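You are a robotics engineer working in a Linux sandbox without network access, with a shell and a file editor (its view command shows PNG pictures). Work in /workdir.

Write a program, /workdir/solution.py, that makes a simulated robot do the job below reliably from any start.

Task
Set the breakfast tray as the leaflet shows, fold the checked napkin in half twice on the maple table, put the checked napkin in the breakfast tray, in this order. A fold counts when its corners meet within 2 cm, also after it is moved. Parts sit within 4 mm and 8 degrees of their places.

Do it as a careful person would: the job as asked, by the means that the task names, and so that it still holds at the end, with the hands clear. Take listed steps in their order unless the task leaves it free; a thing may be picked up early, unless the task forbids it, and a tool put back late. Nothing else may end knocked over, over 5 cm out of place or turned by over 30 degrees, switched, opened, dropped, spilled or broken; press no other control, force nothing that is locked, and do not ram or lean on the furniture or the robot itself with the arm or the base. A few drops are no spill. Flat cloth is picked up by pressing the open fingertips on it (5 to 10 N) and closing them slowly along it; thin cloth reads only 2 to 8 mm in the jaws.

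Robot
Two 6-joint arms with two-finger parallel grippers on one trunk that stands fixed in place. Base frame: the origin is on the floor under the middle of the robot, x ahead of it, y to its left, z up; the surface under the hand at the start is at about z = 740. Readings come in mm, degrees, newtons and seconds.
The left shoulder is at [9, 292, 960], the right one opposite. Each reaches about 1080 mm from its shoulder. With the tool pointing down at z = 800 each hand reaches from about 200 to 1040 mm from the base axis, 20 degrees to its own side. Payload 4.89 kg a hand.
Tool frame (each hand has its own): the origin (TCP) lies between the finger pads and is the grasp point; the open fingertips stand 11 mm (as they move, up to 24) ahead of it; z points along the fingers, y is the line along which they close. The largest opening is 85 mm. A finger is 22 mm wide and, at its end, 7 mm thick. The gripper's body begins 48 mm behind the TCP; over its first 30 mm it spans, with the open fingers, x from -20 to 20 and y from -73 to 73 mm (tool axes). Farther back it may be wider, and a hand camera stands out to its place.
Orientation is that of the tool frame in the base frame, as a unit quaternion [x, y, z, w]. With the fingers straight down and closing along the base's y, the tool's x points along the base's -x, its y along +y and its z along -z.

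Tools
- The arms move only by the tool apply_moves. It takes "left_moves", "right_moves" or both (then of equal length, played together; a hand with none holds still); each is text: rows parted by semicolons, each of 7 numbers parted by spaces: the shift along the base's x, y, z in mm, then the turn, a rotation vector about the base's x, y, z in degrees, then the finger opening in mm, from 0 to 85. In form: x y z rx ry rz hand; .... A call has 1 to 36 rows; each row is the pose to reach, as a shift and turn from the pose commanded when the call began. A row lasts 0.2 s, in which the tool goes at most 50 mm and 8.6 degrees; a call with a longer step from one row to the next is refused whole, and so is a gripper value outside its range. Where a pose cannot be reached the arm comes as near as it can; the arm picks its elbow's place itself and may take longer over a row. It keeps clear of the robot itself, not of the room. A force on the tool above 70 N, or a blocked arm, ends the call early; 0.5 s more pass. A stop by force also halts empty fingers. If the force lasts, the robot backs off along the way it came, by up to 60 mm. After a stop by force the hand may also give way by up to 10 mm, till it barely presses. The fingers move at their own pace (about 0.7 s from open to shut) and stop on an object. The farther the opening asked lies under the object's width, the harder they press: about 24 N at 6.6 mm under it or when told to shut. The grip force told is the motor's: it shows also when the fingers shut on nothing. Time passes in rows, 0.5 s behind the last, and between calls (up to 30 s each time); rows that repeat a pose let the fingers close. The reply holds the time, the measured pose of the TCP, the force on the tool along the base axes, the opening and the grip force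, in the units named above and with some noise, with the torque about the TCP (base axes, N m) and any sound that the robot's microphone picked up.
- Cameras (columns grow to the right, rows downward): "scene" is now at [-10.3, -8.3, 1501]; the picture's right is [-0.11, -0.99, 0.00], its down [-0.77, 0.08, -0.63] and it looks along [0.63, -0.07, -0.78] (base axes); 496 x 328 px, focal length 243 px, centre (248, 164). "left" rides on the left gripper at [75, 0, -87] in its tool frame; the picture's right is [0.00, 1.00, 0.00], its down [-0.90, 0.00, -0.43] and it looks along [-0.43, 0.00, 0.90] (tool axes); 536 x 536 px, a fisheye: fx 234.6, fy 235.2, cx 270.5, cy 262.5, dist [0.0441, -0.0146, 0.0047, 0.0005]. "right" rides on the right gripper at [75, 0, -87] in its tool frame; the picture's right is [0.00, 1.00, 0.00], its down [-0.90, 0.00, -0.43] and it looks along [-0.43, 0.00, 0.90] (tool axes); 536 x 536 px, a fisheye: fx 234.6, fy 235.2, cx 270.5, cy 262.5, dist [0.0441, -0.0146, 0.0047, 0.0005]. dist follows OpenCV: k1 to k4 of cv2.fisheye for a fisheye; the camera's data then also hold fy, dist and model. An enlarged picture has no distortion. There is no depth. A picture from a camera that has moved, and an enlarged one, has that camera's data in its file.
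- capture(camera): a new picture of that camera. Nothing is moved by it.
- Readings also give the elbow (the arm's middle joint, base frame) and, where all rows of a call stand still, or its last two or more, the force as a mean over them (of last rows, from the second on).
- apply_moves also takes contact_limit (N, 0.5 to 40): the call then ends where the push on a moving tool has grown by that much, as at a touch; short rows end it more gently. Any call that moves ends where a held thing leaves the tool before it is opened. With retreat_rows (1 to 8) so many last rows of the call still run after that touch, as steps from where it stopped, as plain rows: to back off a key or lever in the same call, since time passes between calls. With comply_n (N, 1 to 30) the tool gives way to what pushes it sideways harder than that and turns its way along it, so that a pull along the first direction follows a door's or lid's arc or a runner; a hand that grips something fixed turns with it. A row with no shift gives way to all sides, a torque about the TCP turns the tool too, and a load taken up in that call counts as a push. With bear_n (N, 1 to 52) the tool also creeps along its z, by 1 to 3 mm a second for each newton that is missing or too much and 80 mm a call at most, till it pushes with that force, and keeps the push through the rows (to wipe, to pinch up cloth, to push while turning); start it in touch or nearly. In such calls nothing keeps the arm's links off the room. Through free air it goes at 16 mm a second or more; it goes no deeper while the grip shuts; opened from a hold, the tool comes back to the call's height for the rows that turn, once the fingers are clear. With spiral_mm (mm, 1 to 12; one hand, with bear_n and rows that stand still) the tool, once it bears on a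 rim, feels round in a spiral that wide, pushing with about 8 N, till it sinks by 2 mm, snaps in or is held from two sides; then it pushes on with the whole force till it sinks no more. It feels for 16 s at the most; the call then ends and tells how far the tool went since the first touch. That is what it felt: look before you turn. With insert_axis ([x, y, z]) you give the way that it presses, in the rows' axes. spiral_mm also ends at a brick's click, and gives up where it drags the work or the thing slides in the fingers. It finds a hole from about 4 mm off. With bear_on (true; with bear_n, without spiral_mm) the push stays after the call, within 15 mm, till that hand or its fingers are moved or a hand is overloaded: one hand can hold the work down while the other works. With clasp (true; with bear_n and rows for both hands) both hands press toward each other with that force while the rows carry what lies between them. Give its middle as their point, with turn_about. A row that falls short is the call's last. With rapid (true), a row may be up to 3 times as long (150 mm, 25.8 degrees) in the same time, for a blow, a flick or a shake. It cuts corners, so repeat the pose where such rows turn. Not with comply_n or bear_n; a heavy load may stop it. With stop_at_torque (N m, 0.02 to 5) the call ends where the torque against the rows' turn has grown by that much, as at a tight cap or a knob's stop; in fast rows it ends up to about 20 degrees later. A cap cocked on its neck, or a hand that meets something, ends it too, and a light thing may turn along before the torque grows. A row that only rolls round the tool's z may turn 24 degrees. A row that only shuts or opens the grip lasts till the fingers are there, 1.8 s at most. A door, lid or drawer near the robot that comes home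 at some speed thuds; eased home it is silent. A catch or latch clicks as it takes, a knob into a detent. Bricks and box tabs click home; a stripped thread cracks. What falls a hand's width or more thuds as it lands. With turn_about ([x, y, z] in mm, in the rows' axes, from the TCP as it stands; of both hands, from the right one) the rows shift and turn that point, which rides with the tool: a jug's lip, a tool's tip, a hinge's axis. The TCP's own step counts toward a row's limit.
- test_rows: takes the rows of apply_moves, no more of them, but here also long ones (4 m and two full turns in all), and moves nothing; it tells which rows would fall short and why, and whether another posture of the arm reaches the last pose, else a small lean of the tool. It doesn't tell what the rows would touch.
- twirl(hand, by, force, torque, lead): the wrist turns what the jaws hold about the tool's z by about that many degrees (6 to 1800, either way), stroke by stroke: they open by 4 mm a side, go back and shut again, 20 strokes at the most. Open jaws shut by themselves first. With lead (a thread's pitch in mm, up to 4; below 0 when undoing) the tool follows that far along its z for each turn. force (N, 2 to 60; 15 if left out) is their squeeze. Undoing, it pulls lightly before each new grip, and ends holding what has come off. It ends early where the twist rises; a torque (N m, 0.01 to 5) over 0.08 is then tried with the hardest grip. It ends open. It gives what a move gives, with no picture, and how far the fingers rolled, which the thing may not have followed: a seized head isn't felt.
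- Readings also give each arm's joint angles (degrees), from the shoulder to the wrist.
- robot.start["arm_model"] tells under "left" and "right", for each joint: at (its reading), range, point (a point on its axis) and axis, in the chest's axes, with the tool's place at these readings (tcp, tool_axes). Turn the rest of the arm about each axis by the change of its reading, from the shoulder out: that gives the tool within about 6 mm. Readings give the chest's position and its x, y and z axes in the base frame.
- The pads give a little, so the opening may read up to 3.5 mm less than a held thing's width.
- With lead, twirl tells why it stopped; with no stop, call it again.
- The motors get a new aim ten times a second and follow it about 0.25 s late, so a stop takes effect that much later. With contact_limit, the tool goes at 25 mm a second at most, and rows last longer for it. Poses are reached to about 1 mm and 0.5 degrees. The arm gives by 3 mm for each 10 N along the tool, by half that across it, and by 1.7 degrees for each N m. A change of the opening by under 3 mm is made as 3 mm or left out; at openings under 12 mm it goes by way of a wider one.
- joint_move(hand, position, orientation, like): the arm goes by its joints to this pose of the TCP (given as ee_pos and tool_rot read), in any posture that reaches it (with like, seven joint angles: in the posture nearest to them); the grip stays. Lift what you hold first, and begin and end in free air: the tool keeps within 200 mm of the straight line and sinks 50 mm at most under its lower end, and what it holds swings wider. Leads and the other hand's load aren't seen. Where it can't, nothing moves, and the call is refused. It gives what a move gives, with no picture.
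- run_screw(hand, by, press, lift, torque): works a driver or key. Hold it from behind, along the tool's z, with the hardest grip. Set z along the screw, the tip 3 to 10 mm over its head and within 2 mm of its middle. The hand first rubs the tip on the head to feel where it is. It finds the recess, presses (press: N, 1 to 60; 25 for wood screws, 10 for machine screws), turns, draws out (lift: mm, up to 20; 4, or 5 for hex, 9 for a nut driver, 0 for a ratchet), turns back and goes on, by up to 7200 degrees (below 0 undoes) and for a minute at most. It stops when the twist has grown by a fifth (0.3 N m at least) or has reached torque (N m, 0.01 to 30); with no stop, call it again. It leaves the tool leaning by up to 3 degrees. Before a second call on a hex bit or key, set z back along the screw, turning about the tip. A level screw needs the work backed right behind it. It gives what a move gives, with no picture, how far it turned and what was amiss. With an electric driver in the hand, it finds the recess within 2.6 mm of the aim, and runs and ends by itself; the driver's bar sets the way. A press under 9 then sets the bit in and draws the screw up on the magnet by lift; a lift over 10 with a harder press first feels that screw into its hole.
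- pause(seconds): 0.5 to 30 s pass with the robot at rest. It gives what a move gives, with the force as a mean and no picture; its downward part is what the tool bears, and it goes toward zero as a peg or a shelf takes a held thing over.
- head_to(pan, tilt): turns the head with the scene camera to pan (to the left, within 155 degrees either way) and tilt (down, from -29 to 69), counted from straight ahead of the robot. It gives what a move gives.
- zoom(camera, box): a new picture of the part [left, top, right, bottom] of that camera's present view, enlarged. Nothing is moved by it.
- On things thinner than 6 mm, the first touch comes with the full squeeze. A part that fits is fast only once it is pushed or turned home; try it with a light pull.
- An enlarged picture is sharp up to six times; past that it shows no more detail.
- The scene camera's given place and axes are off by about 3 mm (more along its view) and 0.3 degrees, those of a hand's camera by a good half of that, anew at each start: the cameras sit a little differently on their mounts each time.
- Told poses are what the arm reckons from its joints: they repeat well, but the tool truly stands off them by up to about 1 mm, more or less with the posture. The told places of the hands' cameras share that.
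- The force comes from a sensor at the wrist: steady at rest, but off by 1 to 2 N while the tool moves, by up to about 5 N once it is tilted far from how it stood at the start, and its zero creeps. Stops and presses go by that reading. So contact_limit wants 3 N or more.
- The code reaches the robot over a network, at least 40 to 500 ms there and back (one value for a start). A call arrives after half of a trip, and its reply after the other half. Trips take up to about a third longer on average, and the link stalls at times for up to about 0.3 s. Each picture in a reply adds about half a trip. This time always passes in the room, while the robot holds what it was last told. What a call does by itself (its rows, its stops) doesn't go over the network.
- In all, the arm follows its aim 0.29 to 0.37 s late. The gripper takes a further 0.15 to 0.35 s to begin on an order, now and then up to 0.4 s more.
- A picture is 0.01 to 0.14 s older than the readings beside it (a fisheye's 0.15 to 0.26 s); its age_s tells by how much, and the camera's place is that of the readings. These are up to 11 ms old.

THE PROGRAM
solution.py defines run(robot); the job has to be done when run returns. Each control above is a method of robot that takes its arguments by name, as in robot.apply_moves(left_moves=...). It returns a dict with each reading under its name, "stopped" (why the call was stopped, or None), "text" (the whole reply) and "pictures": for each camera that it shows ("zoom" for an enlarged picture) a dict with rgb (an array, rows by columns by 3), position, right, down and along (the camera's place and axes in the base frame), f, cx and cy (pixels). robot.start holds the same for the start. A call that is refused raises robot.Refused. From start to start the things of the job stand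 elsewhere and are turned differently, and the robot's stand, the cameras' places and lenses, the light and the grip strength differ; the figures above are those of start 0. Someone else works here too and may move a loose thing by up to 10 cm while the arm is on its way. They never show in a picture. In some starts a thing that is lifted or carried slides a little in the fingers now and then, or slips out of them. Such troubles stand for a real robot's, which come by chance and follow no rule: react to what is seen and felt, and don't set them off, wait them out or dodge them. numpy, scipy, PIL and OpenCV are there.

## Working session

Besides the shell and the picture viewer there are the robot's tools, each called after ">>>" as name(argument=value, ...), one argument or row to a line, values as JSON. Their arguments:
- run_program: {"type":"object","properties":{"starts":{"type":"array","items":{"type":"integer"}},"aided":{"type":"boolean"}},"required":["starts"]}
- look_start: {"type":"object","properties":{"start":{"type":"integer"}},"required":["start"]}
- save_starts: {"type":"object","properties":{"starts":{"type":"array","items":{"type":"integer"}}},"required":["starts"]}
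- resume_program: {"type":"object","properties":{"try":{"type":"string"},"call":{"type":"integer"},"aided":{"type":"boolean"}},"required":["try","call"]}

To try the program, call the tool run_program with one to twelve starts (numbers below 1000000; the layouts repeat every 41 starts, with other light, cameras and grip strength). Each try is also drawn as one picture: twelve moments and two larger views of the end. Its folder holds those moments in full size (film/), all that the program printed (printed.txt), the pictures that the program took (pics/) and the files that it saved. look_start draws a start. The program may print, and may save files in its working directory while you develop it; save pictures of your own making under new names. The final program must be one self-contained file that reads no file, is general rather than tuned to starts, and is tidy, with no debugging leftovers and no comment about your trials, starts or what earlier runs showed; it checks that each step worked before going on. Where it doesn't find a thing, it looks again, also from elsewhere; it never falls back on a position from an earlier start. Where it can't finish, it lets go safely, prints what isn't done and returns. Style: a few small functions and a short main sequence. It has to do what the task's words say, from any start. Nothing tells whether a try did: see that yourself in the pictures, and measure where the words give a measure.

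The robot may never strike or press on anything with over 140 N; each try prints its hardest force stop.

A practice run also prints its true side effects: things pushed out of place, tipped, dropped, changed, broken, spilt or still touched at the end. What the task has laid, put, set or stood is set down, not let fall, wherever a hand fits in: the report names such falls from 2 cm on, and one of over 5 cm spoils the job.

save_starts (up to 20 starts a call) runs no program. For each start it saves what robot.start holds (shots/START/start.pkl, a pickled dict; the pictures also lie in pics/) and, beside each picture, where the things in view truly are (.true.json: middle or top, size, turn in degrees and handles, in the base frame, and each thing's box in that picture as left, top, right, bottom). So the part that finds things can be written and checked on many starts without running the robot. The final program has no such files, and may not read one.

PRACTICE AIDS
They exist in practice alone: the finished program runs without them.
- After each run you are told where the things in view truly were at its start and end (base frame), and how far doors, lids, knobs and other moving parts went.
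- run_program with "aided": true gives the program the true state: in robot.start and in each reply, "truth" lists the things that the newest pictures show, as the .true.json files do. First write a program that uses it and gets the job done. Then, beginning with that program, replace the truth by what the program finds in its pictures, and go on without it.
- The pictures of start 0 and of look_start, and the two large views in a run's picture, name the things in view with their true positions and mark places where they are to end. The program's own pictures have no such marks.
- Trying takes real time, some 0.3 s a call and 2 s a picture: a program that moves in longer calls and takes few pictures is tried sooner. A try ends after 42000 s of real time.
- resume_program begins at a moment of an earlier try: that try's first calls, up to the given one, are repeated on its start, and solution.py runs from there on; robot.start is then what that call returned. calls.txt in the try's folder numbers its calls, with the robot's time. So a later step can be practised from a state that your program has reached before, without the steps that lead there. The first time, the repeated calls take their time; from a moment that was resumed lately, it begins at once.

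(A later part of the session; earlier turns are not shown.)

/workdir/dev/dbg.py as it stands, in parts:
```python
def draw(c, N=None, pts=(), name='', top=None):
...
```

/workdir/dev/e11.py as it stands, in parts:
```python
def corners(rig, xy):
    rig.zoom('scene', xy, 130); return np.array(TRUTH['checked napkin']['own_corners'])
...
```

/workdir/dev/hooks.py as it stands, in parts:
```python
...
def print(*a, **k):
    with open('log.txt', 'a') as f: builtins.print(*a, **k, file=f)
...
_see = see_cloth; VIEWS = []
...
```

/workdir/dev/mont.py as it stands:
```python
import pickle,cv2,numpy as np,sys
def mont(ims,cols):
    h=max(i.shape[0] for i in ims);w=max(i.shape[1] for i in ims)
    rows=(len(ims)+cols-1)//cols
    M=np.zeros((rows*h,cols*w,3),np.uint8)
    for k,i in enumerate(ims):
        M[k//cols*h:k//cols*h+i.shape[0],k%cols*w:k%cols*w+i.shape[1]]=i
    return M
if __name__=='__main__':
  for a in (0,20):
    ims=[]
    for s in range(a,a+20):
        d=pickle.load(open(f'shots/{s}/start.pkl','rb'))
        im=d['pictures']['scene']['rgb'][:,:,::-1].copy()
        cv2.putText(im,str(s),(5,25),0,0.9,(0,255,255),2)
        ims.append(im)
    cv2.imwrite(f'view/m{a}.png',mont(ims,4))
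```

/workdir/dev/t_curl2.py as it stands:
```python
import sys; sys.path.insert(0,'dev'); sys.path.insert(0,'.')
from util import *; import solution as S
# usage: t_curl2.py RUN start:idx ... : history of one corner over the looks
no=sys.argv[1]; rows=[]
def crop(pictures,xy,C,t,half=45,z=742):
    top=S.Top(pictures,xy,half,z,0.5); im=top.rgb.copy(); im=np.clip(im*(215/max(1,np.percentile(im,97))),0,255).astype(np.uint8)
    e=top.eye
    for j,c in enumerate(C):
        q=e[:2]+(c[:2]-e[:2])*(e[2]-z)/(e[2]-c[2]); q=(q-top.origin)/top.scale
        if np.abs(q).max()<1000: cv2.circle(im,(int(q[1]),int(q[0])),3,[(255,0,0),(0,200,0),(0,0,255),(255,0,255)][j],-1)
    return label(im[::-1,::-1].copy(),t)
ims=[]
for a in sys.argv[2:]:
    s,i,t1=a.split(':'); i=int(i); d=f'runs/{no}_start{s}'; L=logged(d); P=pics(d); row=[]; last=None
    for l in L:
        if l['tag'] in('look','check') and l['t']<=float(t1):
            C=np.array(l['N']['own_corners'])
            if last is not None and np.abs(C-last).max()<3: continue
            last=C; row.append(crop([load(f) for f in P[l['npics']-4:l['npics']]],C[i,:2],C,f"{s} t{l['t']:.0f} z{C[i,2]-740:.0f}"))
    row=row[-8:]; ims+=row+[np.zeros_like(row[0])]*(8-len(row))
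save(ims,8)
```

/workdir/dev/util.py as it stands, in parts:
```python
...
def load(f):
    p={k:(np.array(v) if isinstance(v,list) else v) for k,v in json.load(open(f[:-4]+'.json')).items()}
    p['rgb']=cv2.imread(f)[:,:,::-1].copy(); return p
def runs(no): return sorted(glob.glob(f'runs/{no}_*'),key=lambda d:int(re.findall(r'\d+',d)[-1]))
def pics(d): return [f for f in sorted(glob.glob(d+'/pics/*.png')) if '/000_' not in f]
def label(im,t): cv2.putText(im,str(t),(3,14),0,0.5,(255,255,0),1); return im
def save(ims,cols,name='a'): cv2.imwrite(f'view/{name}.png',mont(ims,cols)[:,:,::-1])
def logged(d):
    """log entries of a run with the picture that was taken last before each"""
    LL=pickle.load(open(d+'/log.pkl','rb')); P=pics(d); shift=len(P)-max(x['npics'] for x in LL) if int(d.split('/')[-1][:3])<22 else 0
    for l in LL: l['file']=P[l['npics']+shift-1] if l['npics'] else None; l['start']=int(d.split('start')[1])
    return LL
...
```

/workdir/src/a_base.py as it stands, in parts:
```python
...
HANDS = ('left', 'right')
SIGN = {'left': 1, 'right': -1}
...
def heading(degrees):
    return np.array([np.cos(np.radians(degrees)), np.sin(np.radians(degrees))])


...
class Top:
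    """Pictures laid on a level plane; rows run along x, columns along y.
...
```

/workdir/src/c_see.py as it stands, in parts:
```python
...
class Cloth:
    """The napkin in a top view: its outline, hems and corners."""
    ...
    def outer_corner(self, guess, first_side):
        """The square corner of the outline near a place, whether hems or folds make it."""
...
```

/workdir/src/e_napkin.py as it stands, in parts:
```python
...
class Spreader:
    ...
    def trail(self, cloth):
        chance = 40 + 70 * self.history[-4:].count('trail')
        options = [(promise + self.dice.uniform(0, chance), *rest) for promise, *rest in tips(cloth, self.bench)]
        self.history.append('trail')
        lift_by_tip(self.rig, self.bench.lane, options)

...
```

View /workdir/view/a.png

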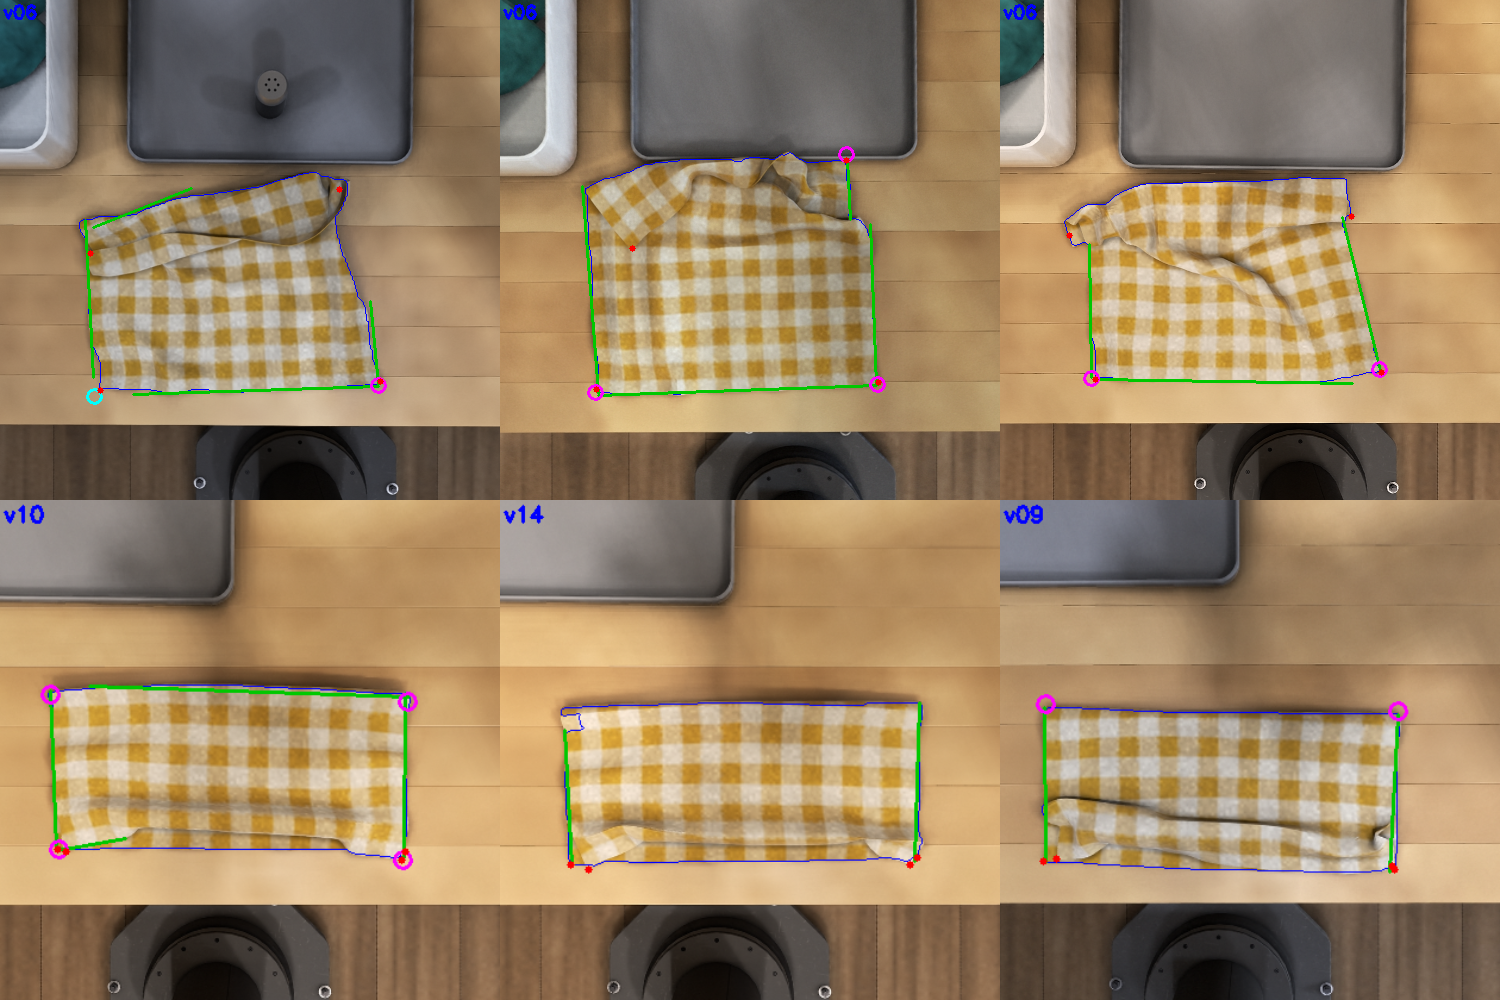

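```bash
cd /workdir
cat > dev/t_curl3.py <<'E'
import sys; sys.path.insert(0,'dev'); sys.path.insert(0,'.')
from util import *; import solution as S
# usage: t_curl3.py RUN : trailing ends of the second fold, and the result
no=sys.argv[1]; ims=[]
def crop(pictures,xy,C,t,half=45,z=742,Z=240):
    top=S.Top(pictures,xy,half,z,2*half/Z); im=top.rgb.copy(); im=np.clip(im*(215/np.percentile(im,97)),0,255).astype(np.uint8)
    e=top.eye
    for j,c in enumerate(C):
        q=e[:2]+(c[:2]-e[:2])*(e[2]-z)/(e[2]-c[2]); q=(q-top.origin)/top.scale
        if np.abs(q).max()<1000: cv2.circle(im,(int(q[1]),int(q[0])),2,[(255,0,0),(0,200,0),(0,0,255),(255,0,255)][j],-1)
    return label(cv2.resize(im[::-1,::-1].copy(),(Z,Z)),t)
for d in runs(no):
    s=d.split('start')[1]; L=logged(d); P=pics(d)
    if sys.argv[2:] and s not in sys.argv[2:]: continue
    for k,l in enumerate(L):
        if l['tag']!='held' or l['pose']['left'][5]<20: continue
        h=L[k-1]; C=np.array(h['N']['own_corners']); low=np.argsort(C[:,2])[:2]; xy=C[low,:2].mean(0)
        ims.append(crop([load(P[h['npics']-2])],xy+(10,-20),C,f'{s} trailL',55)); ims.append(crop([load(P[h['npics']-1])],xy+(10,-125),C,f'{s} trailR',55))
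        c=next(l for l in L[k:] if l['tag']=='check'); C=np.array(c['N']['own_corners']); pp=[load(f) for f in P[c['npics']-4:c['npics']]]
        ims.append(crop(pp,C[:,:2].mean(0)+(70,-70),C,'after',100))
save(ims,6)
E
python dev/t_curl3.py 027
```

```text
(no output)
```

View /workdir/view/a.png

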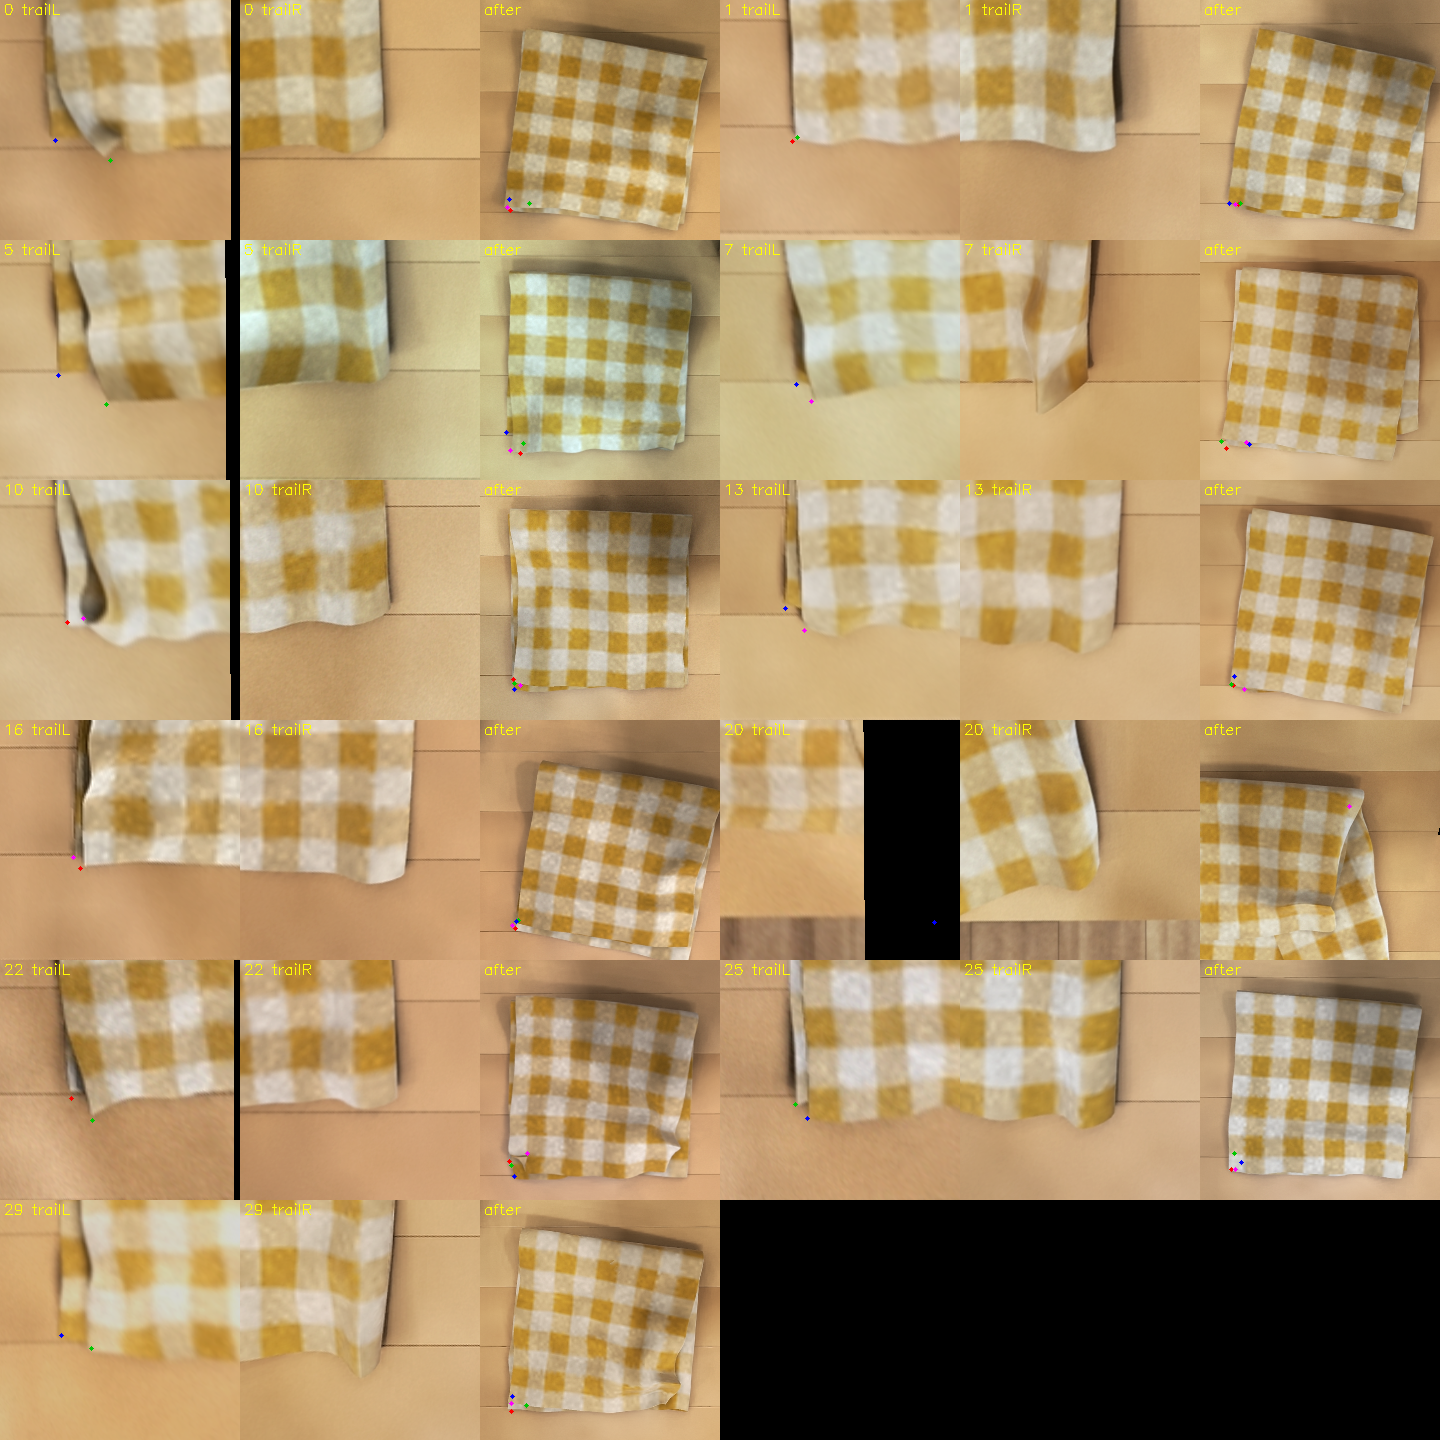

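```bash
cd /workdir; cat dev/cache_views.py dev/t_half.py; cat > dev/t_tipdata.py <<'E'
import sys; sys.path.insert(0,'dev'); sys.path.insert(0,'.')
from util import *; import solution as S
# trailing-corner views of runs -> /tmp/trail.pkl (pictures, guess, side, truth)
out=[]
for no in sys.argv[1:]:
  for d in runs(no):
    L=logged(d); P=pics(d); prev=0
    for k,l in enumerate(L):
        if l['tag']=='half':
            C=np.array(l['N']['own_corners']); second=np.ptp(C[:,1])<130 or l['pose']['left'][4]>20
            n=l['npics']-L[k-1]['npics']
            fs=P[l['npics']-min(n,2):l['npics']]
            for j,f in enumerate(fs):
                out.append(dict(run=no,start=l['start'],t=l['t'],file=f,C=C,second=second,side=j,pose=l['pose']))
pickle.dump(out,open('/tmp/trail.pkl','wb')); print(len(out),sum(o['second'] for o in out))
E
python dev/t_tipdata.py 023 025 027
```

```text
"""rebuild the Cloth of every look of some runs -> /tmp/views_NO.pkl (pictures, centre, half, truth)"""
import sys; sys.path.insert(0,'dev'); sys.path.insert(0,'.')
from util import *; import solution as S
def looks(no):
    for d in runs(no):
        if not os.path.exists(d+'/log.pkl'): continue
        P=pics(d); LL=logged(d); off=[l['offset'] for l in LL if 'offset' in l]
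        for l in LL:
            if l['tag'] not in ('look','check'): continue
            k=P.index(l['file']); q=l['pose']['right']; half=(q[2]-740)/1.9
            if abs(q[0]-50)<0: continue
            yield d,l,[load(f) for f in P[k-3:k+1]],q[:2]-(50,0),round(half)
import sys; sys.path.insert(0,'dev'); sys.path.insert(0,'.')
from util import *; import solution as S
# usage: t_half.py RUN : what trailing_corners saw at each 'half'
ims=[]
for d in runs(sys.argv[1]):
    if not os.path.exists(d+'/log.pkl'): continue
    P=pics(d); LL=logged(d)
    for j,l in enumerate(LL):
        if l['tag']!='half': continue
        n=min(2,l['npics']-LL[j-1]['npics']); C=np.array(l['N']['own_corners']); low=C[C[:,2]<775]; mid=(l['pose']['left'][:2]+l['pose']['right'][:2])/2
        span=abs(l['pose']['left'][1]-l['pose']['right'][1]); length=293 if span>200 else 146; s=f"{l['start']} v{l['view']} L{length}"
        for f,(hand,first) in zip(P[l['npics']-n:l['npics']],(('left',-90),('right',0))):
            guess=np.array([mid[0]-170,mid[1]+S.SIGN[hand]*length/2]); c=S._see([load(f)],guess,90); q=c and c.outer_corner(guess,S.heading(first))
            s+=f' | {hand[0]} '+(f'flaw {q.flaw:.0f} dir {S.bearing(q.first)-first:.0f} true {[(p-[*q.tip,740]).round().astype(int).tolist() for p in low if S.dist(p[:2],q.tip)<60]}' if q else 'none')
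            if c and (length<200 if sys.argv[2:] else not q or q.flaw>7): ims.append(label(cv2.resize(S.draw(c,l['N'],[q.tip] if q else ()),(360,360)),f"{l['start']} v{l['view']} {hand}"))
        print(s)
save(ims,4)
145 46
```

```bash
cd /workdir; cat > dev/t_tip.py <<'E'
import sys; sys.path.insert(0,'dev'); sys.path.insert(0,'.')
from util import *; import solution as S
D=pickle.load(open('/tmp/trail.pkl','rb')); out=[]
for o in D:
    l=o['pose']; mid=(l['left'][:2]+l['right'][:2])/2; C=o['C']; hand=S.HANDS[o['side']]; sg=S.SIGN[hand]
    length=146 if o['second'] else 293
    guess=np.array([mid[0]-170,mid[1]+sg*length/2]); low=C[(C[:,2]<775)&(np.linalg.norm(C[:,:2]-guess,axis=1)<60)]
    if not len(low) and not o['second']: continue
    c=S._see([load(o['file'])],guess,90,scale=float(sys.argv[1]))
    if not c: continue
    t=dict(c.top.__dict__); t['rgb']=t['rgb'].astype(np.uint8)
    for k in('light','red','yellow'): t[k]=t[k].astype(np.float16)
    out.append(dict(o,top=t,mask=c.mask>0,guess=guess,low=low,hand=hand))
pickle.dump(out,open('/tmp/trail2.pkl','wb')); print(len(out))
E
python dev/t_tip.py 1.0
cat > dev/t_tip2.py <<'E'
import sys; sys.path.insert(0,'dev'); sys.path.insert(0,'.')
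from util import *; import solution as S
ims=[]
for o in pickle.load(open('/tmp/trail2.pkl','rb')):
    if not len(o['low']) or o['second']!=(sys.argv[1]=='2'): continue
    top=S.Top.__new__(S.Top); top.__dict__.update({k:(v.astype(np.float32) if isinstance(v,np.ndarray) and v.dtype==np.float16 else v) for k,v in o['top'].items()})
    c=S.Cloth(top,o['mask']); first=S.heading(-90 if o['hand']=='left' else 0); q=c.outer_corner(o['guess'],first); sg=S.SIGN[o['hand']]
    if not q: print(o['run'],o['start'],round(o['t']),o['hand'],'none'); continue
    ring=c.outline; near=ring[np.linalg.norm(ring-q.tip,axis=1)<40]
    ests=[q.tip,near[np.argmin(np.linalg.norm(near-q.tip,axis=1))],near[np.argmax(near@(-1,sg))],near[np.argmax(near@(-1,2*sg))]]
    T=o['low'][:,:2].mean(0)
    print(o['run'],o['start'],round(o['t']),o['hand'][0],f'flaw {q.flaw:.0f} z',(o['low'][:,2]-740).round().astype(int),*[((T-e)*(1,-sg)).round().astype(int) for e in ests], (o['low'][:,:2]-T).round()[0] if o['second'] else '')
    if o['second'] or np.linalg.norm(T-ests[1])>6: ims.append(label(cv2.resize(S.draw(c,dict(own_corners=o['low']),[])[30:150,30:150],(240,240)),f"        {o['start']} {o['t']:.0f}"))
save(ims,6)
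E
python dev/t_tip2.py 1
```

```text
133
023 1 619 l flaw 3 z [4] [1 0] [-1 -3] [-1 -3] [-3 -2] 
023 1 619 r flaw 5 z [1] [2 3] [-2  0] [-2  0] [-4  2] 
023 6 339 l flaw 14 z [3] [10  4] [-2 -3] [-2 -3] [-2 -3] 
023 6 339 r flaw 2 z [1] [ 0 -4] [-1 -5] [-1 -5] [-4 -3] 
023 12 438 l flaw 2 z [5] [-7  1] [-8 -1] [-8 -1] [-8 -1] 
023 12 438 r flaw 7 z [1] [0 4] [-3 -2] [-3 -2] [-3 -2] 
023 13 393 l flaw 2 z [1] [-5  1] [-7  0] [-7  0] [-7  0] 
023 13 393 r flaw 2 z [7] [ 7 -4] [ 5 -6] [ 5 -6] [ 3 -4] 
023 17 374 l flaw 12 z [15] [11  6] [ 7 -5] [ 7 -5] [ 7 -5] 
023 17 374 r flaw 5 z [1] [ 3 -1] [-2 -2] [-2 -2] [-4 -1] 
023 18 449 l flaw 2 z [1] [-2 -1] [-5 -1] [-5 -1] [-5 -1] 
023 18 449 r flaw 4 z [1] [ 4 -1] [ 0 -2] [-2  0] [-2  0] 
023 18 776 l flaw 1 z [1] [-3 -1] [-3 -2] [-3 -2] [-5  0] 
023 18 776 r flaw 2 z [1] [-1  1] [-3  0] [-3  0] [-3  0] 
023 22 591 l flaw 1 z [14] [ 7 -4] [ 6 -4] [ 5 -1] [ 5 -1] 
023 22 591 r flaw 3 z [19] [20 -6] [18 -9] [18 -9] [16 -7] 
023 23 399 l flaw 5 z [1] [0 2] [-3  0] [-1 -2] [-3  0] 
023 23 399 r flaw 1 z [4] [ 4 -1] [ 3 -2] [ 3 -2] [ 3 -2] 
023 25 482 l flaw 19 z [16] [23 29] [11 14] [18  8] [-2 26] 
023 25 482 r flaw 2 z [1] [-1 -1] [-3 -1] [-1 -3] [-3 -1] 
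025 0 198 l flaw 2 z [1] [-4  1] [-5  0] [-5  0] [-5  0] 
025 0 198 r flaw 5 z [1] [ 6 -4] [ 2 -7] [ 0 -5] [ 0 -5] 
025 6 232 l flaw 12 z [8] [10 12] [-1  7] [-2 10] [-5 12] 
025 6 310 l flaw 12 z [6] [ 8 13] [-3  9] [-5 11] [-5 11] 
025 6 386 l flaw 10 z [9] [7 9] [-1  3] [-3  5] [-5  7] 
025 6 433 l flaw 3 z [2] [ 0 -2] [-3 -3] [-3 -3] [-5 -1] 
025 6 433 r flaw 3 z [1] [ 1 -3] [ 0 -6] [ 0 -6] [-2 -4] 
025 7 108 l flaw 9 z [1] [2 4] [-4 -2] [-4 -2] [-4 -2] 
025 7 137 l flaw 1 z [1] [-2 -5] [-3 -4] [-5 -2] [-5 -2] 
025 7 137 r flaw 2 z [1] [-2 -1] [-3 -3] [-5 -1] [-5 -1] 
025 17 224 l flaw 9 z [11] [11  6] [ 6 -2] [ 6 -2] [-4  5] 
025 17 255 l flaw 2 z [3] [3 1] [1 0] [1 0] [1 0] 
025 17 255 r flaw 4 z [1] [1 0] [-2 -2] [-2 -2] [-4  0] 
025 22 300 l flaw 7 z [1] [7 1] [ 2 -4] [ 2 -4] [-3  0] 
025 22 345 l flaw 3 z [1] [-1 -1] [-4 -1] [-4 -1] [-4 -1] 
025 22 345 r flaw 6 z [1] [8 2] [ 4 -2] [2 0] [-1  2] 
025 25 280 l flaw 11 z [1] [8 7] [0 0] [-4  5] [-7  6] 
025 25 381 l flaw 11 z [1] [12 -4] [ 1 -5] [ 0 -2] [-3 -1] 
025 27 104 l flaw 6 z [1] [ 0 -1] [-2 -6] [-2 -6] [-2 -6] 
025 27 104 r flaw 3 z [6] [3 0] [ 3 -3] [ 3 -3] [ 0 -2] 
025 30 332 l flaw 5 z [14] [3 1] [ 1 -4] [ 4 -4] [ 4 -4] 
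025 30 332 r flaw 1 z [1] [-3 -2] [-4 -3] [-4 -3] [-4 -3] 
027 0 376 left none
027 0 385 l flaw 6 z [30] [ 26 -12] [ 20 -13] [ 20 -13] [-10   5] 
027 0 385 r flaw 2 z [1] [ 2 -4] [ 1 -4] [ 1 -4] [-1 -3] 
027 0 442 l flaw 14 z [19] [ 9 17] [-1  7] [-1  7] [-11  14] 
027 0 450 l flaw 14 z [19] [ 9 18] [-1  8] [-1  8] [-9 13] 
027 0 565 l flaw 15 z [1] [16  3] [ 3 -5] [ 2 -3] [-1 -1] 
027 0 572 l flaw 14 z [1] [15  3] [ 2 -4] [ 0 -1] [-2  1] 
027 0 572 r flaw 3 z [1] [ 4 -3] [ 1 -3] [ 1 -3] [ 1 -3] 
027 1 411 l flaw 2 z [1] [-3 -1] [-4 -3] [-4 -3] [-6 -1] 
027 1 411 r flaw 5 z [1] [5 0] [ 1 -2] [-1  0] [-1  0] 
027 5 529 l flaw 10 z [2] [9 1] [ 1 -5] [-2 -1] [-5  1] 
027 5 529 r flaw 4 z [1] [0 0] [-3 -2] [-3 -2] [-5  0] 
027 7 330 l flaw 5 z [1] [ 4 -1] [-1 -4] [-1 -4] [-3 -2] 
027 7 330 r flaw 2 z [1] [-4 -5] [-6 -5] [-6 -5] [-6 -5] 
027 10 428 l flaw 4 z [1] [3 1] [ 1 -2] [-1  0] [-1  0] 
027 10 428 r flaw 10 z [1] [4 5] [-3 -2] [-3 -2] [-3 -2] 
027 10 436 l flaw 3 z [1] [2 1] [-1 -1] [-1 -1] [-4  1] 
027 10 436 r flaw 10 z [1] [5 3] [-1 -4] [-1 -4] [-4 -2] 
027 10 656 l flaw 11 z [9] [19  8] [9 5] [9 5] [7 8] 
027 10 656 r flaw 5 z [1] [3 0] [-1 -4] [-1 -4] [-3 -2] 
027 13 534 l flaw 9 z [18] [20  9] [11  7] [9 9] [9 9] 
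027 13 534 r flaw 9 z [1] [-1  0] [-9 -4] [-10  -2] [-10  -2] 
027 16 432 l flaw 3 z [1] [-2 -1] [-4 -1] [-4 -1] [-4 -1] 
027 16 432 r flaw 2 z [1] [-1  1] [-3  0] [-3  0] [-3  0] 
027 16 442 l flaw 3 z [1] [ 0 -2] [-3 -3] [-5 -1] [-5 -1] 
027 16 442 r flaw 2 z [1] [-2  1] [-2 -2] [-2 -2] [-4  0] 
027 20 345 l flaw 1 z [1] [-1  3] [-1  2] [-1  2] [-1  2] 
027 20 345 r flaw 12 z [1] [9 1] [-3 -1] [-3 -1] [-5  1] 
027 20 353 l flaw 1 z [1] [-2  2] [-2  1] [-2  1] [-2  1] 
027 20 353 r flaw 9 z [1] [7 2] [-2  0] [-2  0] [-4  1] 
027 22 490 l flaw 13 z [1] [ 4 10] [-6  1] [-6  1] [-8  2] 
027 22 500 l flaw 12 z [1] [3 8] [-7  1] [-7  1] [-7  1] 
027 22 500 r flaw 6 z [1] [ 8 -1] [ 2 -4] [ 1 -2] [ 1 -2] 
027 25 324 l flaw 2 z [1] [ 2 -2] [ 0 -1] [ 0 -1] [-3  0] 
027 25 324 r flaw 1 z [2] [ 2 -2] [ 1 -3] [ 1 -3] [ 1 -3] 
027 29 349 l flaw 2 z [1] [-3  2] [-3  3] [-3  3] [-3  3] 
027 29 349 r flaw 1 z [1] [ 1 -1] [-1 -2] [ 2 -4] [-1 -2] 
027 29 387 l flaw 2 z [1] [-7  6] [-6  4] [-3  3] [-3  3] 
027 29 387 r flaw 3 z [1] [1 2] [0 0] [0 0] [0 0] 
027 29 549 l flaw 3 z [1] [3 1] [0 0] [0 0] [-2  2] 
027 29 549 r flaw 5 z [6] [ 7 -1] [ 4 -5] [ 3 -2] [ 3 -2] 
027 33 365 l flaw 2 z [3] [-3  0] [-5 -1] [-2 -2] [-2 -2] 
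027 33 365 r flaw 9 z [1] [ 7 -1] [-1 -4] [-2 -1] [-5  1] 
027 33 675 l flaw 7 z [1] [3 1] [-3 -4] [-5 -2] [-9  2] 
027 33 675 r flaw 6 z [1] [3 3] [-2  0] [-2  0] [-5  1] 
```

```bash
cd /workdir; python dev/t_tip2.py 2
```

```text
023 13 478 l flaw 2 z [2 1] [-2 -3] [-4 -4] [-5 -1] [-8  0] [0. 0.]
023 18 516 l flaw 7 z [4 1] [-1  2] [-2 -4] [-2 -4] [-9  0] [-2. -2.]
023 23 487 l flaw 7 z [ 1 13] [4 3] [-2 -1] [-5  4] [-5  4] [-0.  4.]
025 0 277 l flaw 1 z [2 1] [-3  2] [-4  3] [-4  3] [-7  5] [0. 2.]
025 7 230 l flaw 1 z [3 1] [  6 -13] [  5 -12] [ 3 -7] [ 3 -7] [-6. -3.]
025 17 354 l flaw 7 z [5 1] [ 7 12] [1 9] [1 9] [-2 11] [  0. -10.]
025 27 188 l flaw 1 z [ 1 11] [  5 -11] [  5 -12] [  5 -12] [  3 -10] [4. 3.]
025 30 426 l flaw 6 z [1 1] [-1  5] [-8  4] [-8  4] [-8  4] [-2. -4.]
027 0 641 l flaw 7 z [11  1] [ 3 12] [-3  9] [-3  9] [-5 11] [ 0. -9.]
027 1 479 l flaw 3 z [1 1] [-1  0] [-3 -2] [-3 -2] [-3 -2] [-1.  1.]
027 5 612 l flaw 15 z [10  1] [10  7] [-5  4] [-6  6] [-9  8] [-2. -8.]
027 7 402 l flaw 3 z [ 1 13] [  9 -11] [  8 -13] [  8 -13] [  6 -11] [-2.  1.]
027 7 410 l flaw 2 z [ 1 13] [  9 -11] [  8 -11] [  8 -11] [ 5 -9] [-2.  0.]
027 7 420 l flaw 3 z [ 1 13] [ 6 -7] [  4 -10] [  6 -12] [  4 -10] [-2. -0.]
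027 10 726 l flaw 4 z [1 2] [ 11 -14] [  8 -16] [  6 -14] [-15   3] [-2.  4.]
027 13 620 l flaw 9 z [1 1] [3 4] [-1 -4] [ 1 -5] [-11   3] [5. 4.]
027 16 529 l flaw 1 z [4 1] [-3 -3] [-3 -4] [-1 -6] [-3 -4] [-1. -1.]
027 20 426 l flaw 12 z [11] [12 12] [4 3] [11 -2] [-8 12] [0. 0.]
027 20 435 l flaw 12 z [11] [16  9] [ 9 -1] [11 -2] [-3  9] [0. 0.]
027 20 443 l flaw 12 z [11] [14 11] [7 1] [11 -3] [-7 12] [0. 0.]
027 22 573 l flaw 7 z [ 1 10] [2 1] [-5 -2] [-6  1] [-8  3] [0. 2.]
027 25 391 l flaw 6 z [7 6] [ 9 -2] [ 6 -8] [ 6 -8] [-3 -1] [4. 3.]
027 29 620 l flaw 8 z [3 1] [-2 16] [-4  8] [-1  6] [-4  8] [-2. -6.]
```

View /workdir/view/a.png

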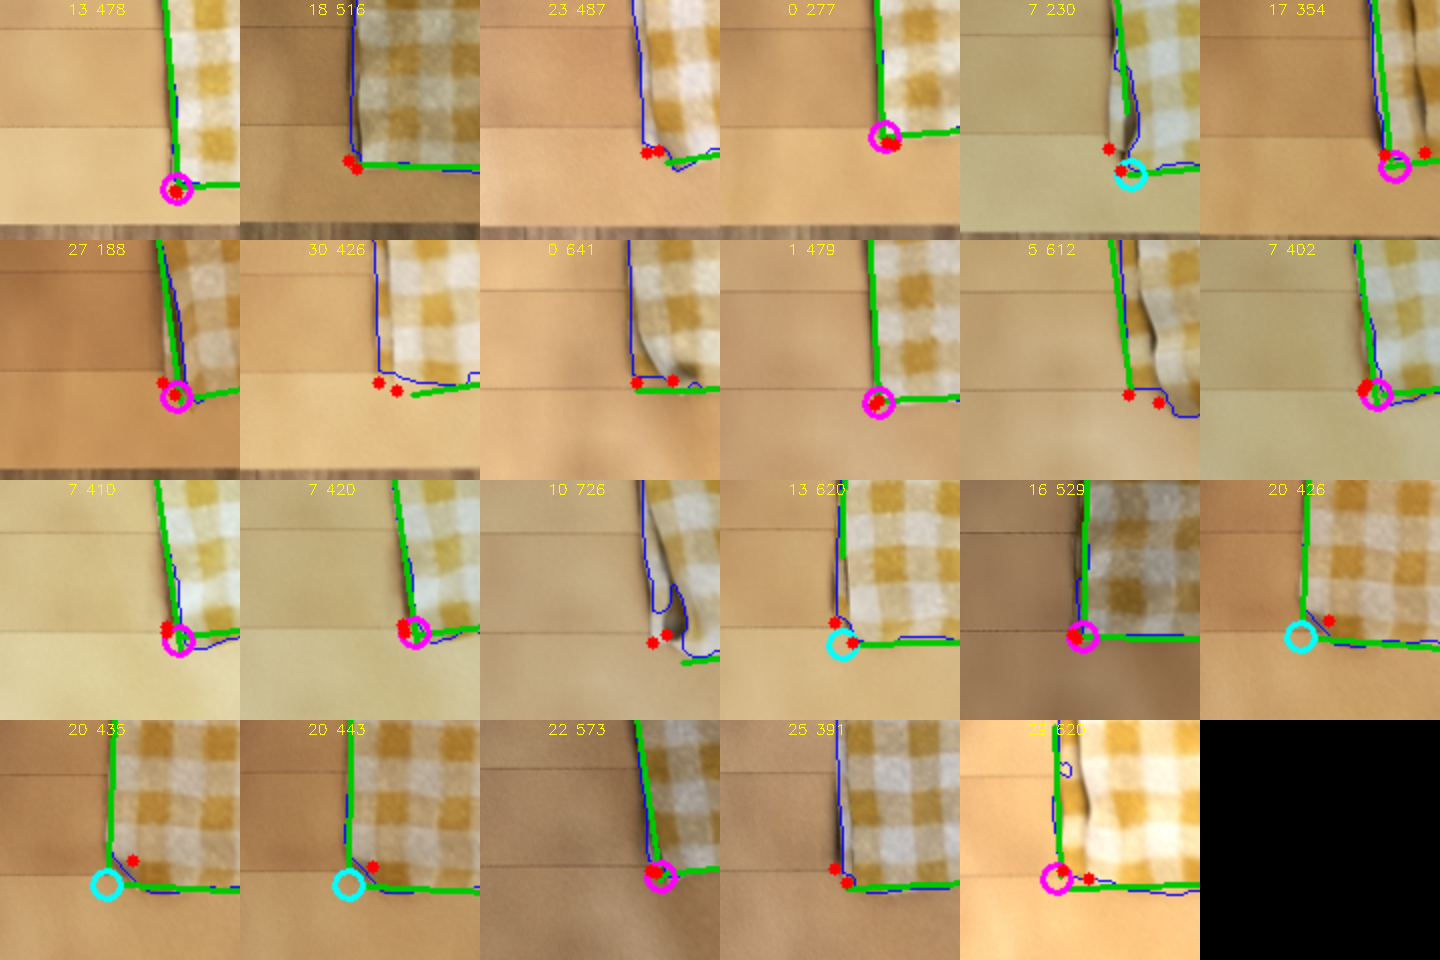

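```bash
cd /workdir
cat dev/traylog.py; grep -h "held thing left" runs/0{09,22,23,27}_*/log.txt | cut -c1-210 | head -40; grep -n "" runs/027_start25/calls.txt | sed -n 160,200p | cut -c1-150
```

```text
NAME = {'egg cup': 'egg cup', 'egg': 'boiled egg', 'salt shaker': 'small salt shaker', 'pepper shaker': 'small pepper shaker'}; RIG = []
def fmt(v, d=1): return str(np.round(np.asarray(v, float), d).tolist()).replace(' ', '').replace('.0,', ',').replace('.0]', ']')
def true_part(kind, xy):
    c = [t for t in RIG[0].robot.latest if t['name'] == NAME[kind.name] and 'centre' in t and dist(t['centre'][:2], xy[:2]) < 60]
    return min(c, key=lambda t: dist(t['centre'][:2], xy[:2])) if c else None
def _off(kind, xy):
    t = true_part(kind, xy); return fmt(xy[:2] - np.array(t['centre'][:2])) if t else '?'
spy('glance', lambda r, rig, point, half=70: note(rig, 'glance' if half == 70 else 'egg', truth=rig.robot.latest, point=np.array(point), offset=rig.offset['right'].copy()))
spy('calibrate', lambda r, rig, bench: print('\ncalib', fmt(rig.offset['right'][:2]), fmt(rig.offset['scene'][:2]), 'breakfast tray' in TRUTH and fmt(bench.tray.centre - TRUTH['breakfast tray']['centre'][:2]), end=''))
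spy('find_part', lambda r, rig, bench, kind, *a: print(f'\n{kind.name[:6]:6} t{rig.reply["time_s"]:.0f} c{rig.robot.calls} found', _off(kind, r), end=''))
spy('pick_up', lambda r, rig, kind, foot, yaw, tilt: print(f' tilt {tilt:.0f} see', _off(kind, foot), f'w {rig.width("right")}', '' if r else 'MISS', end=''))
spy('see_seat', lambda r, rig, bench, kind, k, *a: print(f' w {rig.width("right")} seat', r is not None and fmt(r[:2] - bench.tray.hole(k)), r is not None and kind is EGG and _off(CUP, r), end=''))
spy('lower', lambda r, rig, kind, foot, yaw, tilt: print(' high', fmt(rig.position('right') - aim(foot + (0, 0, kind.waist), kind.ahead, yaw, tilt)[:3]), '' if r is not None else 'NOT IN', end=''))
spy('sits', lambda r, rig, kind, foot: print(f' sits {_off(kind, r)}' if r is not None else ' NOT SEEN', end=''))
spy('find_tray_again', lambda r, *a: print(' TRAY AGAIN', end=''))
def _egg(r, rig, centre, turns):
    t = true_part(EGG, centre); print('\n    egg', r and (fmt(r[0] - centre) + ' ' + fmt(r[1]) + f' {np.hypot(*r[1]):.1f}'), 'true', t and t['tilt'], end='')
spy('look_at_egg', _egg)
def _withdraw(rig, kind):
    if rig.robot.start.get('truth') and kind is EGG and rig.position('right')[2] > 800:
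        rig.zoom('right', rig.position('right')[:2], 50, 795); t = true_part(EGG, rig.position('right'))
        print(' rel', t and true_part(CUP, rig.position('right')) and fmt(np.array(t['centre']) - [*true_part(CUP, rig.position('right'))['centre'][:2], 797]), end='')
spy('withdraw', lambda *a: None, _withdraw)
_grips = grips
def grips(rig, kind):
    if kind is EGG and rig.position('right')[2] > 805 and rig.position('right')[2] < 825: print(f' turn w {rig.width("right")}', end='')
    return _grips(rig, kind)
egg cu t96 c64 found [-0.7,3] tilt 11 see [0.6,-0.1] w 47.1  [STOP call 71: stopped in row 6 (right hand): the held thing left the tool; the comma] w 42.3 seat [-0.6,0.2] False
look v26 call 470 t 806 real 5728 open 0.48 top 27 [268, 23, 232, 32, 261, 239] a 0.48 box [288, 143] stray 12 [[-59,126,1],[45,-120,25],[52,-110,6],[-38,104,10]] pinch [7.8, 4.4] [STOP call 476: stopped in row
egg    t154 c86 found [-9,3.4] tilt 4 see [-0.4,-0.3] w 41.5  [STOP call 93: stopped in row 5 (right hand): the held thing left the tool; the comma] w 36.0 seat [-0.4,-0.2] [1,0.2] rel None
egg cu t57 c46 found [-5.1,4.9] tilt 0 see [0.8,-1] w 48.4  [STOP call 53: stopped in row 5 (right hand): the held thing left the tool; the comma] w 43.6 seat [0.6,0.6] False
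egg    t179 c132 found [-1.8,5.5] tilt 15 see [0.9,0.1] w 41.6  [STOP call 139: stopped in row 6 (right hand): the held thing left the tool; the comma] w 35.6 seat [0.2,-0.1] [2,-0.2] rel None
look v5 call 202 t 302 real 1527 open 0.31 top 45 [34, 284, 163, 163, 280, 179] a 0.32 box [282, 99] stray 23 pinch [5.9, 7.0] [STOP call 208: stopped in row 4 (left hand): the held thing left the tool; the com
salt s t278 c160 found [-11.3,1.6] tilt 12 see [0.6,1.5] w 30.0  [STOP call 167: stopped in row 21 (right hand): the held thing left the tool; the comm] w 24.1 seat [-2.2,-1.8] False
egg    t142 c108 found [-2.4,5.1] tilt 17 see [1.9,0.3] w 41.6  [STOP call 115: stopped in row 6 (right hand): the held thing left the tool; the comma] w 34.4 seat [-0,-0.7] [1.9,0.4] rel None
egg cu t100 c72 found [-2.7,3.5] tilt 13 see [-0.5,1.2] w 47.3  [STOP call 79: stopped in row 5 (right hand): the held thing left the tool; the comma] w 44.0 seat [-0.9,0] False
egg    t203 c141 found [-7.3,1.7] tilt 29 see [0.4,1.4] w 41.1  [STOP call 148: stopped in row 5 (right hand): the held thing left the tool; the comma] w 34.3 seat [-0.6,-0.1] [1.3,0.9] rel None
egg    t118 c74 found [-12,7.1] tilt 9 see [3.2,1.3] w 41.4  [STOP call 81: stopped in row 5 (right hand): the held thing left the tool; the comma] w 35.5 seat [-1,-0.5] [2.1,-1.3] rel None
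salt s t207 c160 found [-8.1,8.2] tilt 0 see [-0.4,1.2] w 29.5  [STOP call 167: stopped in row 15 (right hand): the held thing left the tool; the comm] w 24.5 seat [-1,-1] False
check v14 call 320 t 408 real 2745 open 0.26 top 17 [13, 9, 8, 3, 10, 13] a 0.26 box [148, 147] stray 3 [[-5,3,3],[8,1,1],[1,-5,1],[-5,0,2]] TRAY AGAIN [STOP call 334: stopped in row 3 (right hand): the held th
check v16 call 354 t 438 real 3029 open 0.25 top 15 [12, 11, 8, 6, 13, 12] a 0.25 box [147, 144] stray 3 [[-5,2,2],[6,4,-1],[3,-5,-6],[-4,-2,-3]] TRAY AGAIN [STOP call 368: stopped in row 3 (right hand): the he
egg    t114 c80 found [-6.8,3.7] tilt 0 see [1.5,0] w 41.2  [STOP call 87: stopped in row 6 (right hand): the held thing left the tool; the comma] w 34.4 seat [0.5,-1] [2.1,-1.5] rel None
check v9 call 237 t 378 real 2122 open 0.46 top 26 [282, 11, 295, 4, 293, 284] a 0.46 box [296, 132] stray 2 [[-2,-143,2],[4,139,2],[2,150,3],[-5,-145,1]] [STOP call 242: stopped in row 2 (left hand): the held 
check v22 call 360 t 503 real 3517 open 0.28 top 19 [9, 27, 4, 21, 21, 25] a 0.27 box [156, 148] stray 4 [[-7,7,-2],[-3,14,2],[4,-11,-4],[5,-10,0]] TRAY AGAIN [STOP call 374: stopped in row 3 (right hand): the 
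160:160 207.3 s zoom
161:161 209.9 s apply_moves
162:162 211.0 s pause
163:163 211.0 s zoom
164:164 212.4 s apply_moves
165:165 214.8 s apply_moves
166:166 216.8 s apply_moves
167:167 220.2 s apply_moves
168:168 221.9 s apply_moves
169:169 222.9 s pause
170:170 223.0 s zoom
171:171 224.3 s apply_moves
172:172 225.7 s apply_moves
173:173 227.9 s apply_moves
174:174 227.9 s zoom
175:175 229.8 s apply_moves
176:176 229.9 s zoom
177:177 230.4 s zoom
178:178 231.0 s zoom
179:179 231.5 s zoom
180:180 235.0 s apply_moves
181:181 236.1 s pause
182:182 236.1 s zoom
183:183 237.4 s apply_moves
184:184 238.8 s apply_moves
185:185 241.4 s apply_moves
186:186 241.5 s zoom
187:187 243.4 s apply_moves
188:188 243.4 s zoom
189:189 243.9 s zoom
190:190 244.4 s zoom
191:191 245.0 s zoom
192:192 245.5 s zoom
193:193 246.0 s zoom
194:194 246.5 s zoom
195:195 249.7 s apply_moves
196:196 250.7 s pause
197:197 250.8 s zoom
198:198 253.1 s apply_moves
199:199 254.6 s apply_moves
200:200 257.2 s apply_movesgrep: runs/009_*/log.txt: No such file or directory
```

```bash
cd /workdir; python - <<'E'
import sys; sys.path.insert(0,'dev'); from util import *
d='runs/027_start25'; P=pics(d); L=logged(d)
for l in L:
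    if 205<l['t']<270: print(l['tag'],l['t'],l['npics'],l['call'])
print([os.path.basename(p) for p in P[34:75]])
E
```

```text
glance 209.9 49 163
glance 221.9 50 170
glance 235.0 56 182
glance 249.7 65 197
['115_zoom.png', '121_zoom.png', '124_zoom.png', '138_zoom.png', '142_zoom.png', '155_zoom.png', '159_zoom.png', '162_zoom.png', '165_zoom.png', '173_zoom.png', '176_zoom.png', '181_zoom.png', '185_zoom.png', '188_zoom.png', '191_zoom.png', '199_zoom.png', '204_zoom.png', '206_zoom.png', '207_zoom.png', '208_zoom.png', '209_zoom.png', '212_zoom.png', '217_zoom.png', '219_zoom.png', '220_zoom.png', '221_zoom.png', '222_zoom.png', '223_zoom.png', '224_zoom.png', '225_zoom.png', '228_zoom.png', '233_zoom.png', '235_zoom.png', '236_zoom.png', '237_zoom.png', '238_zoom.png', '239_zoom.png', '240_zoom.png', '241_zoom.png', '242_zoom.png', '243_zoom.png']
```

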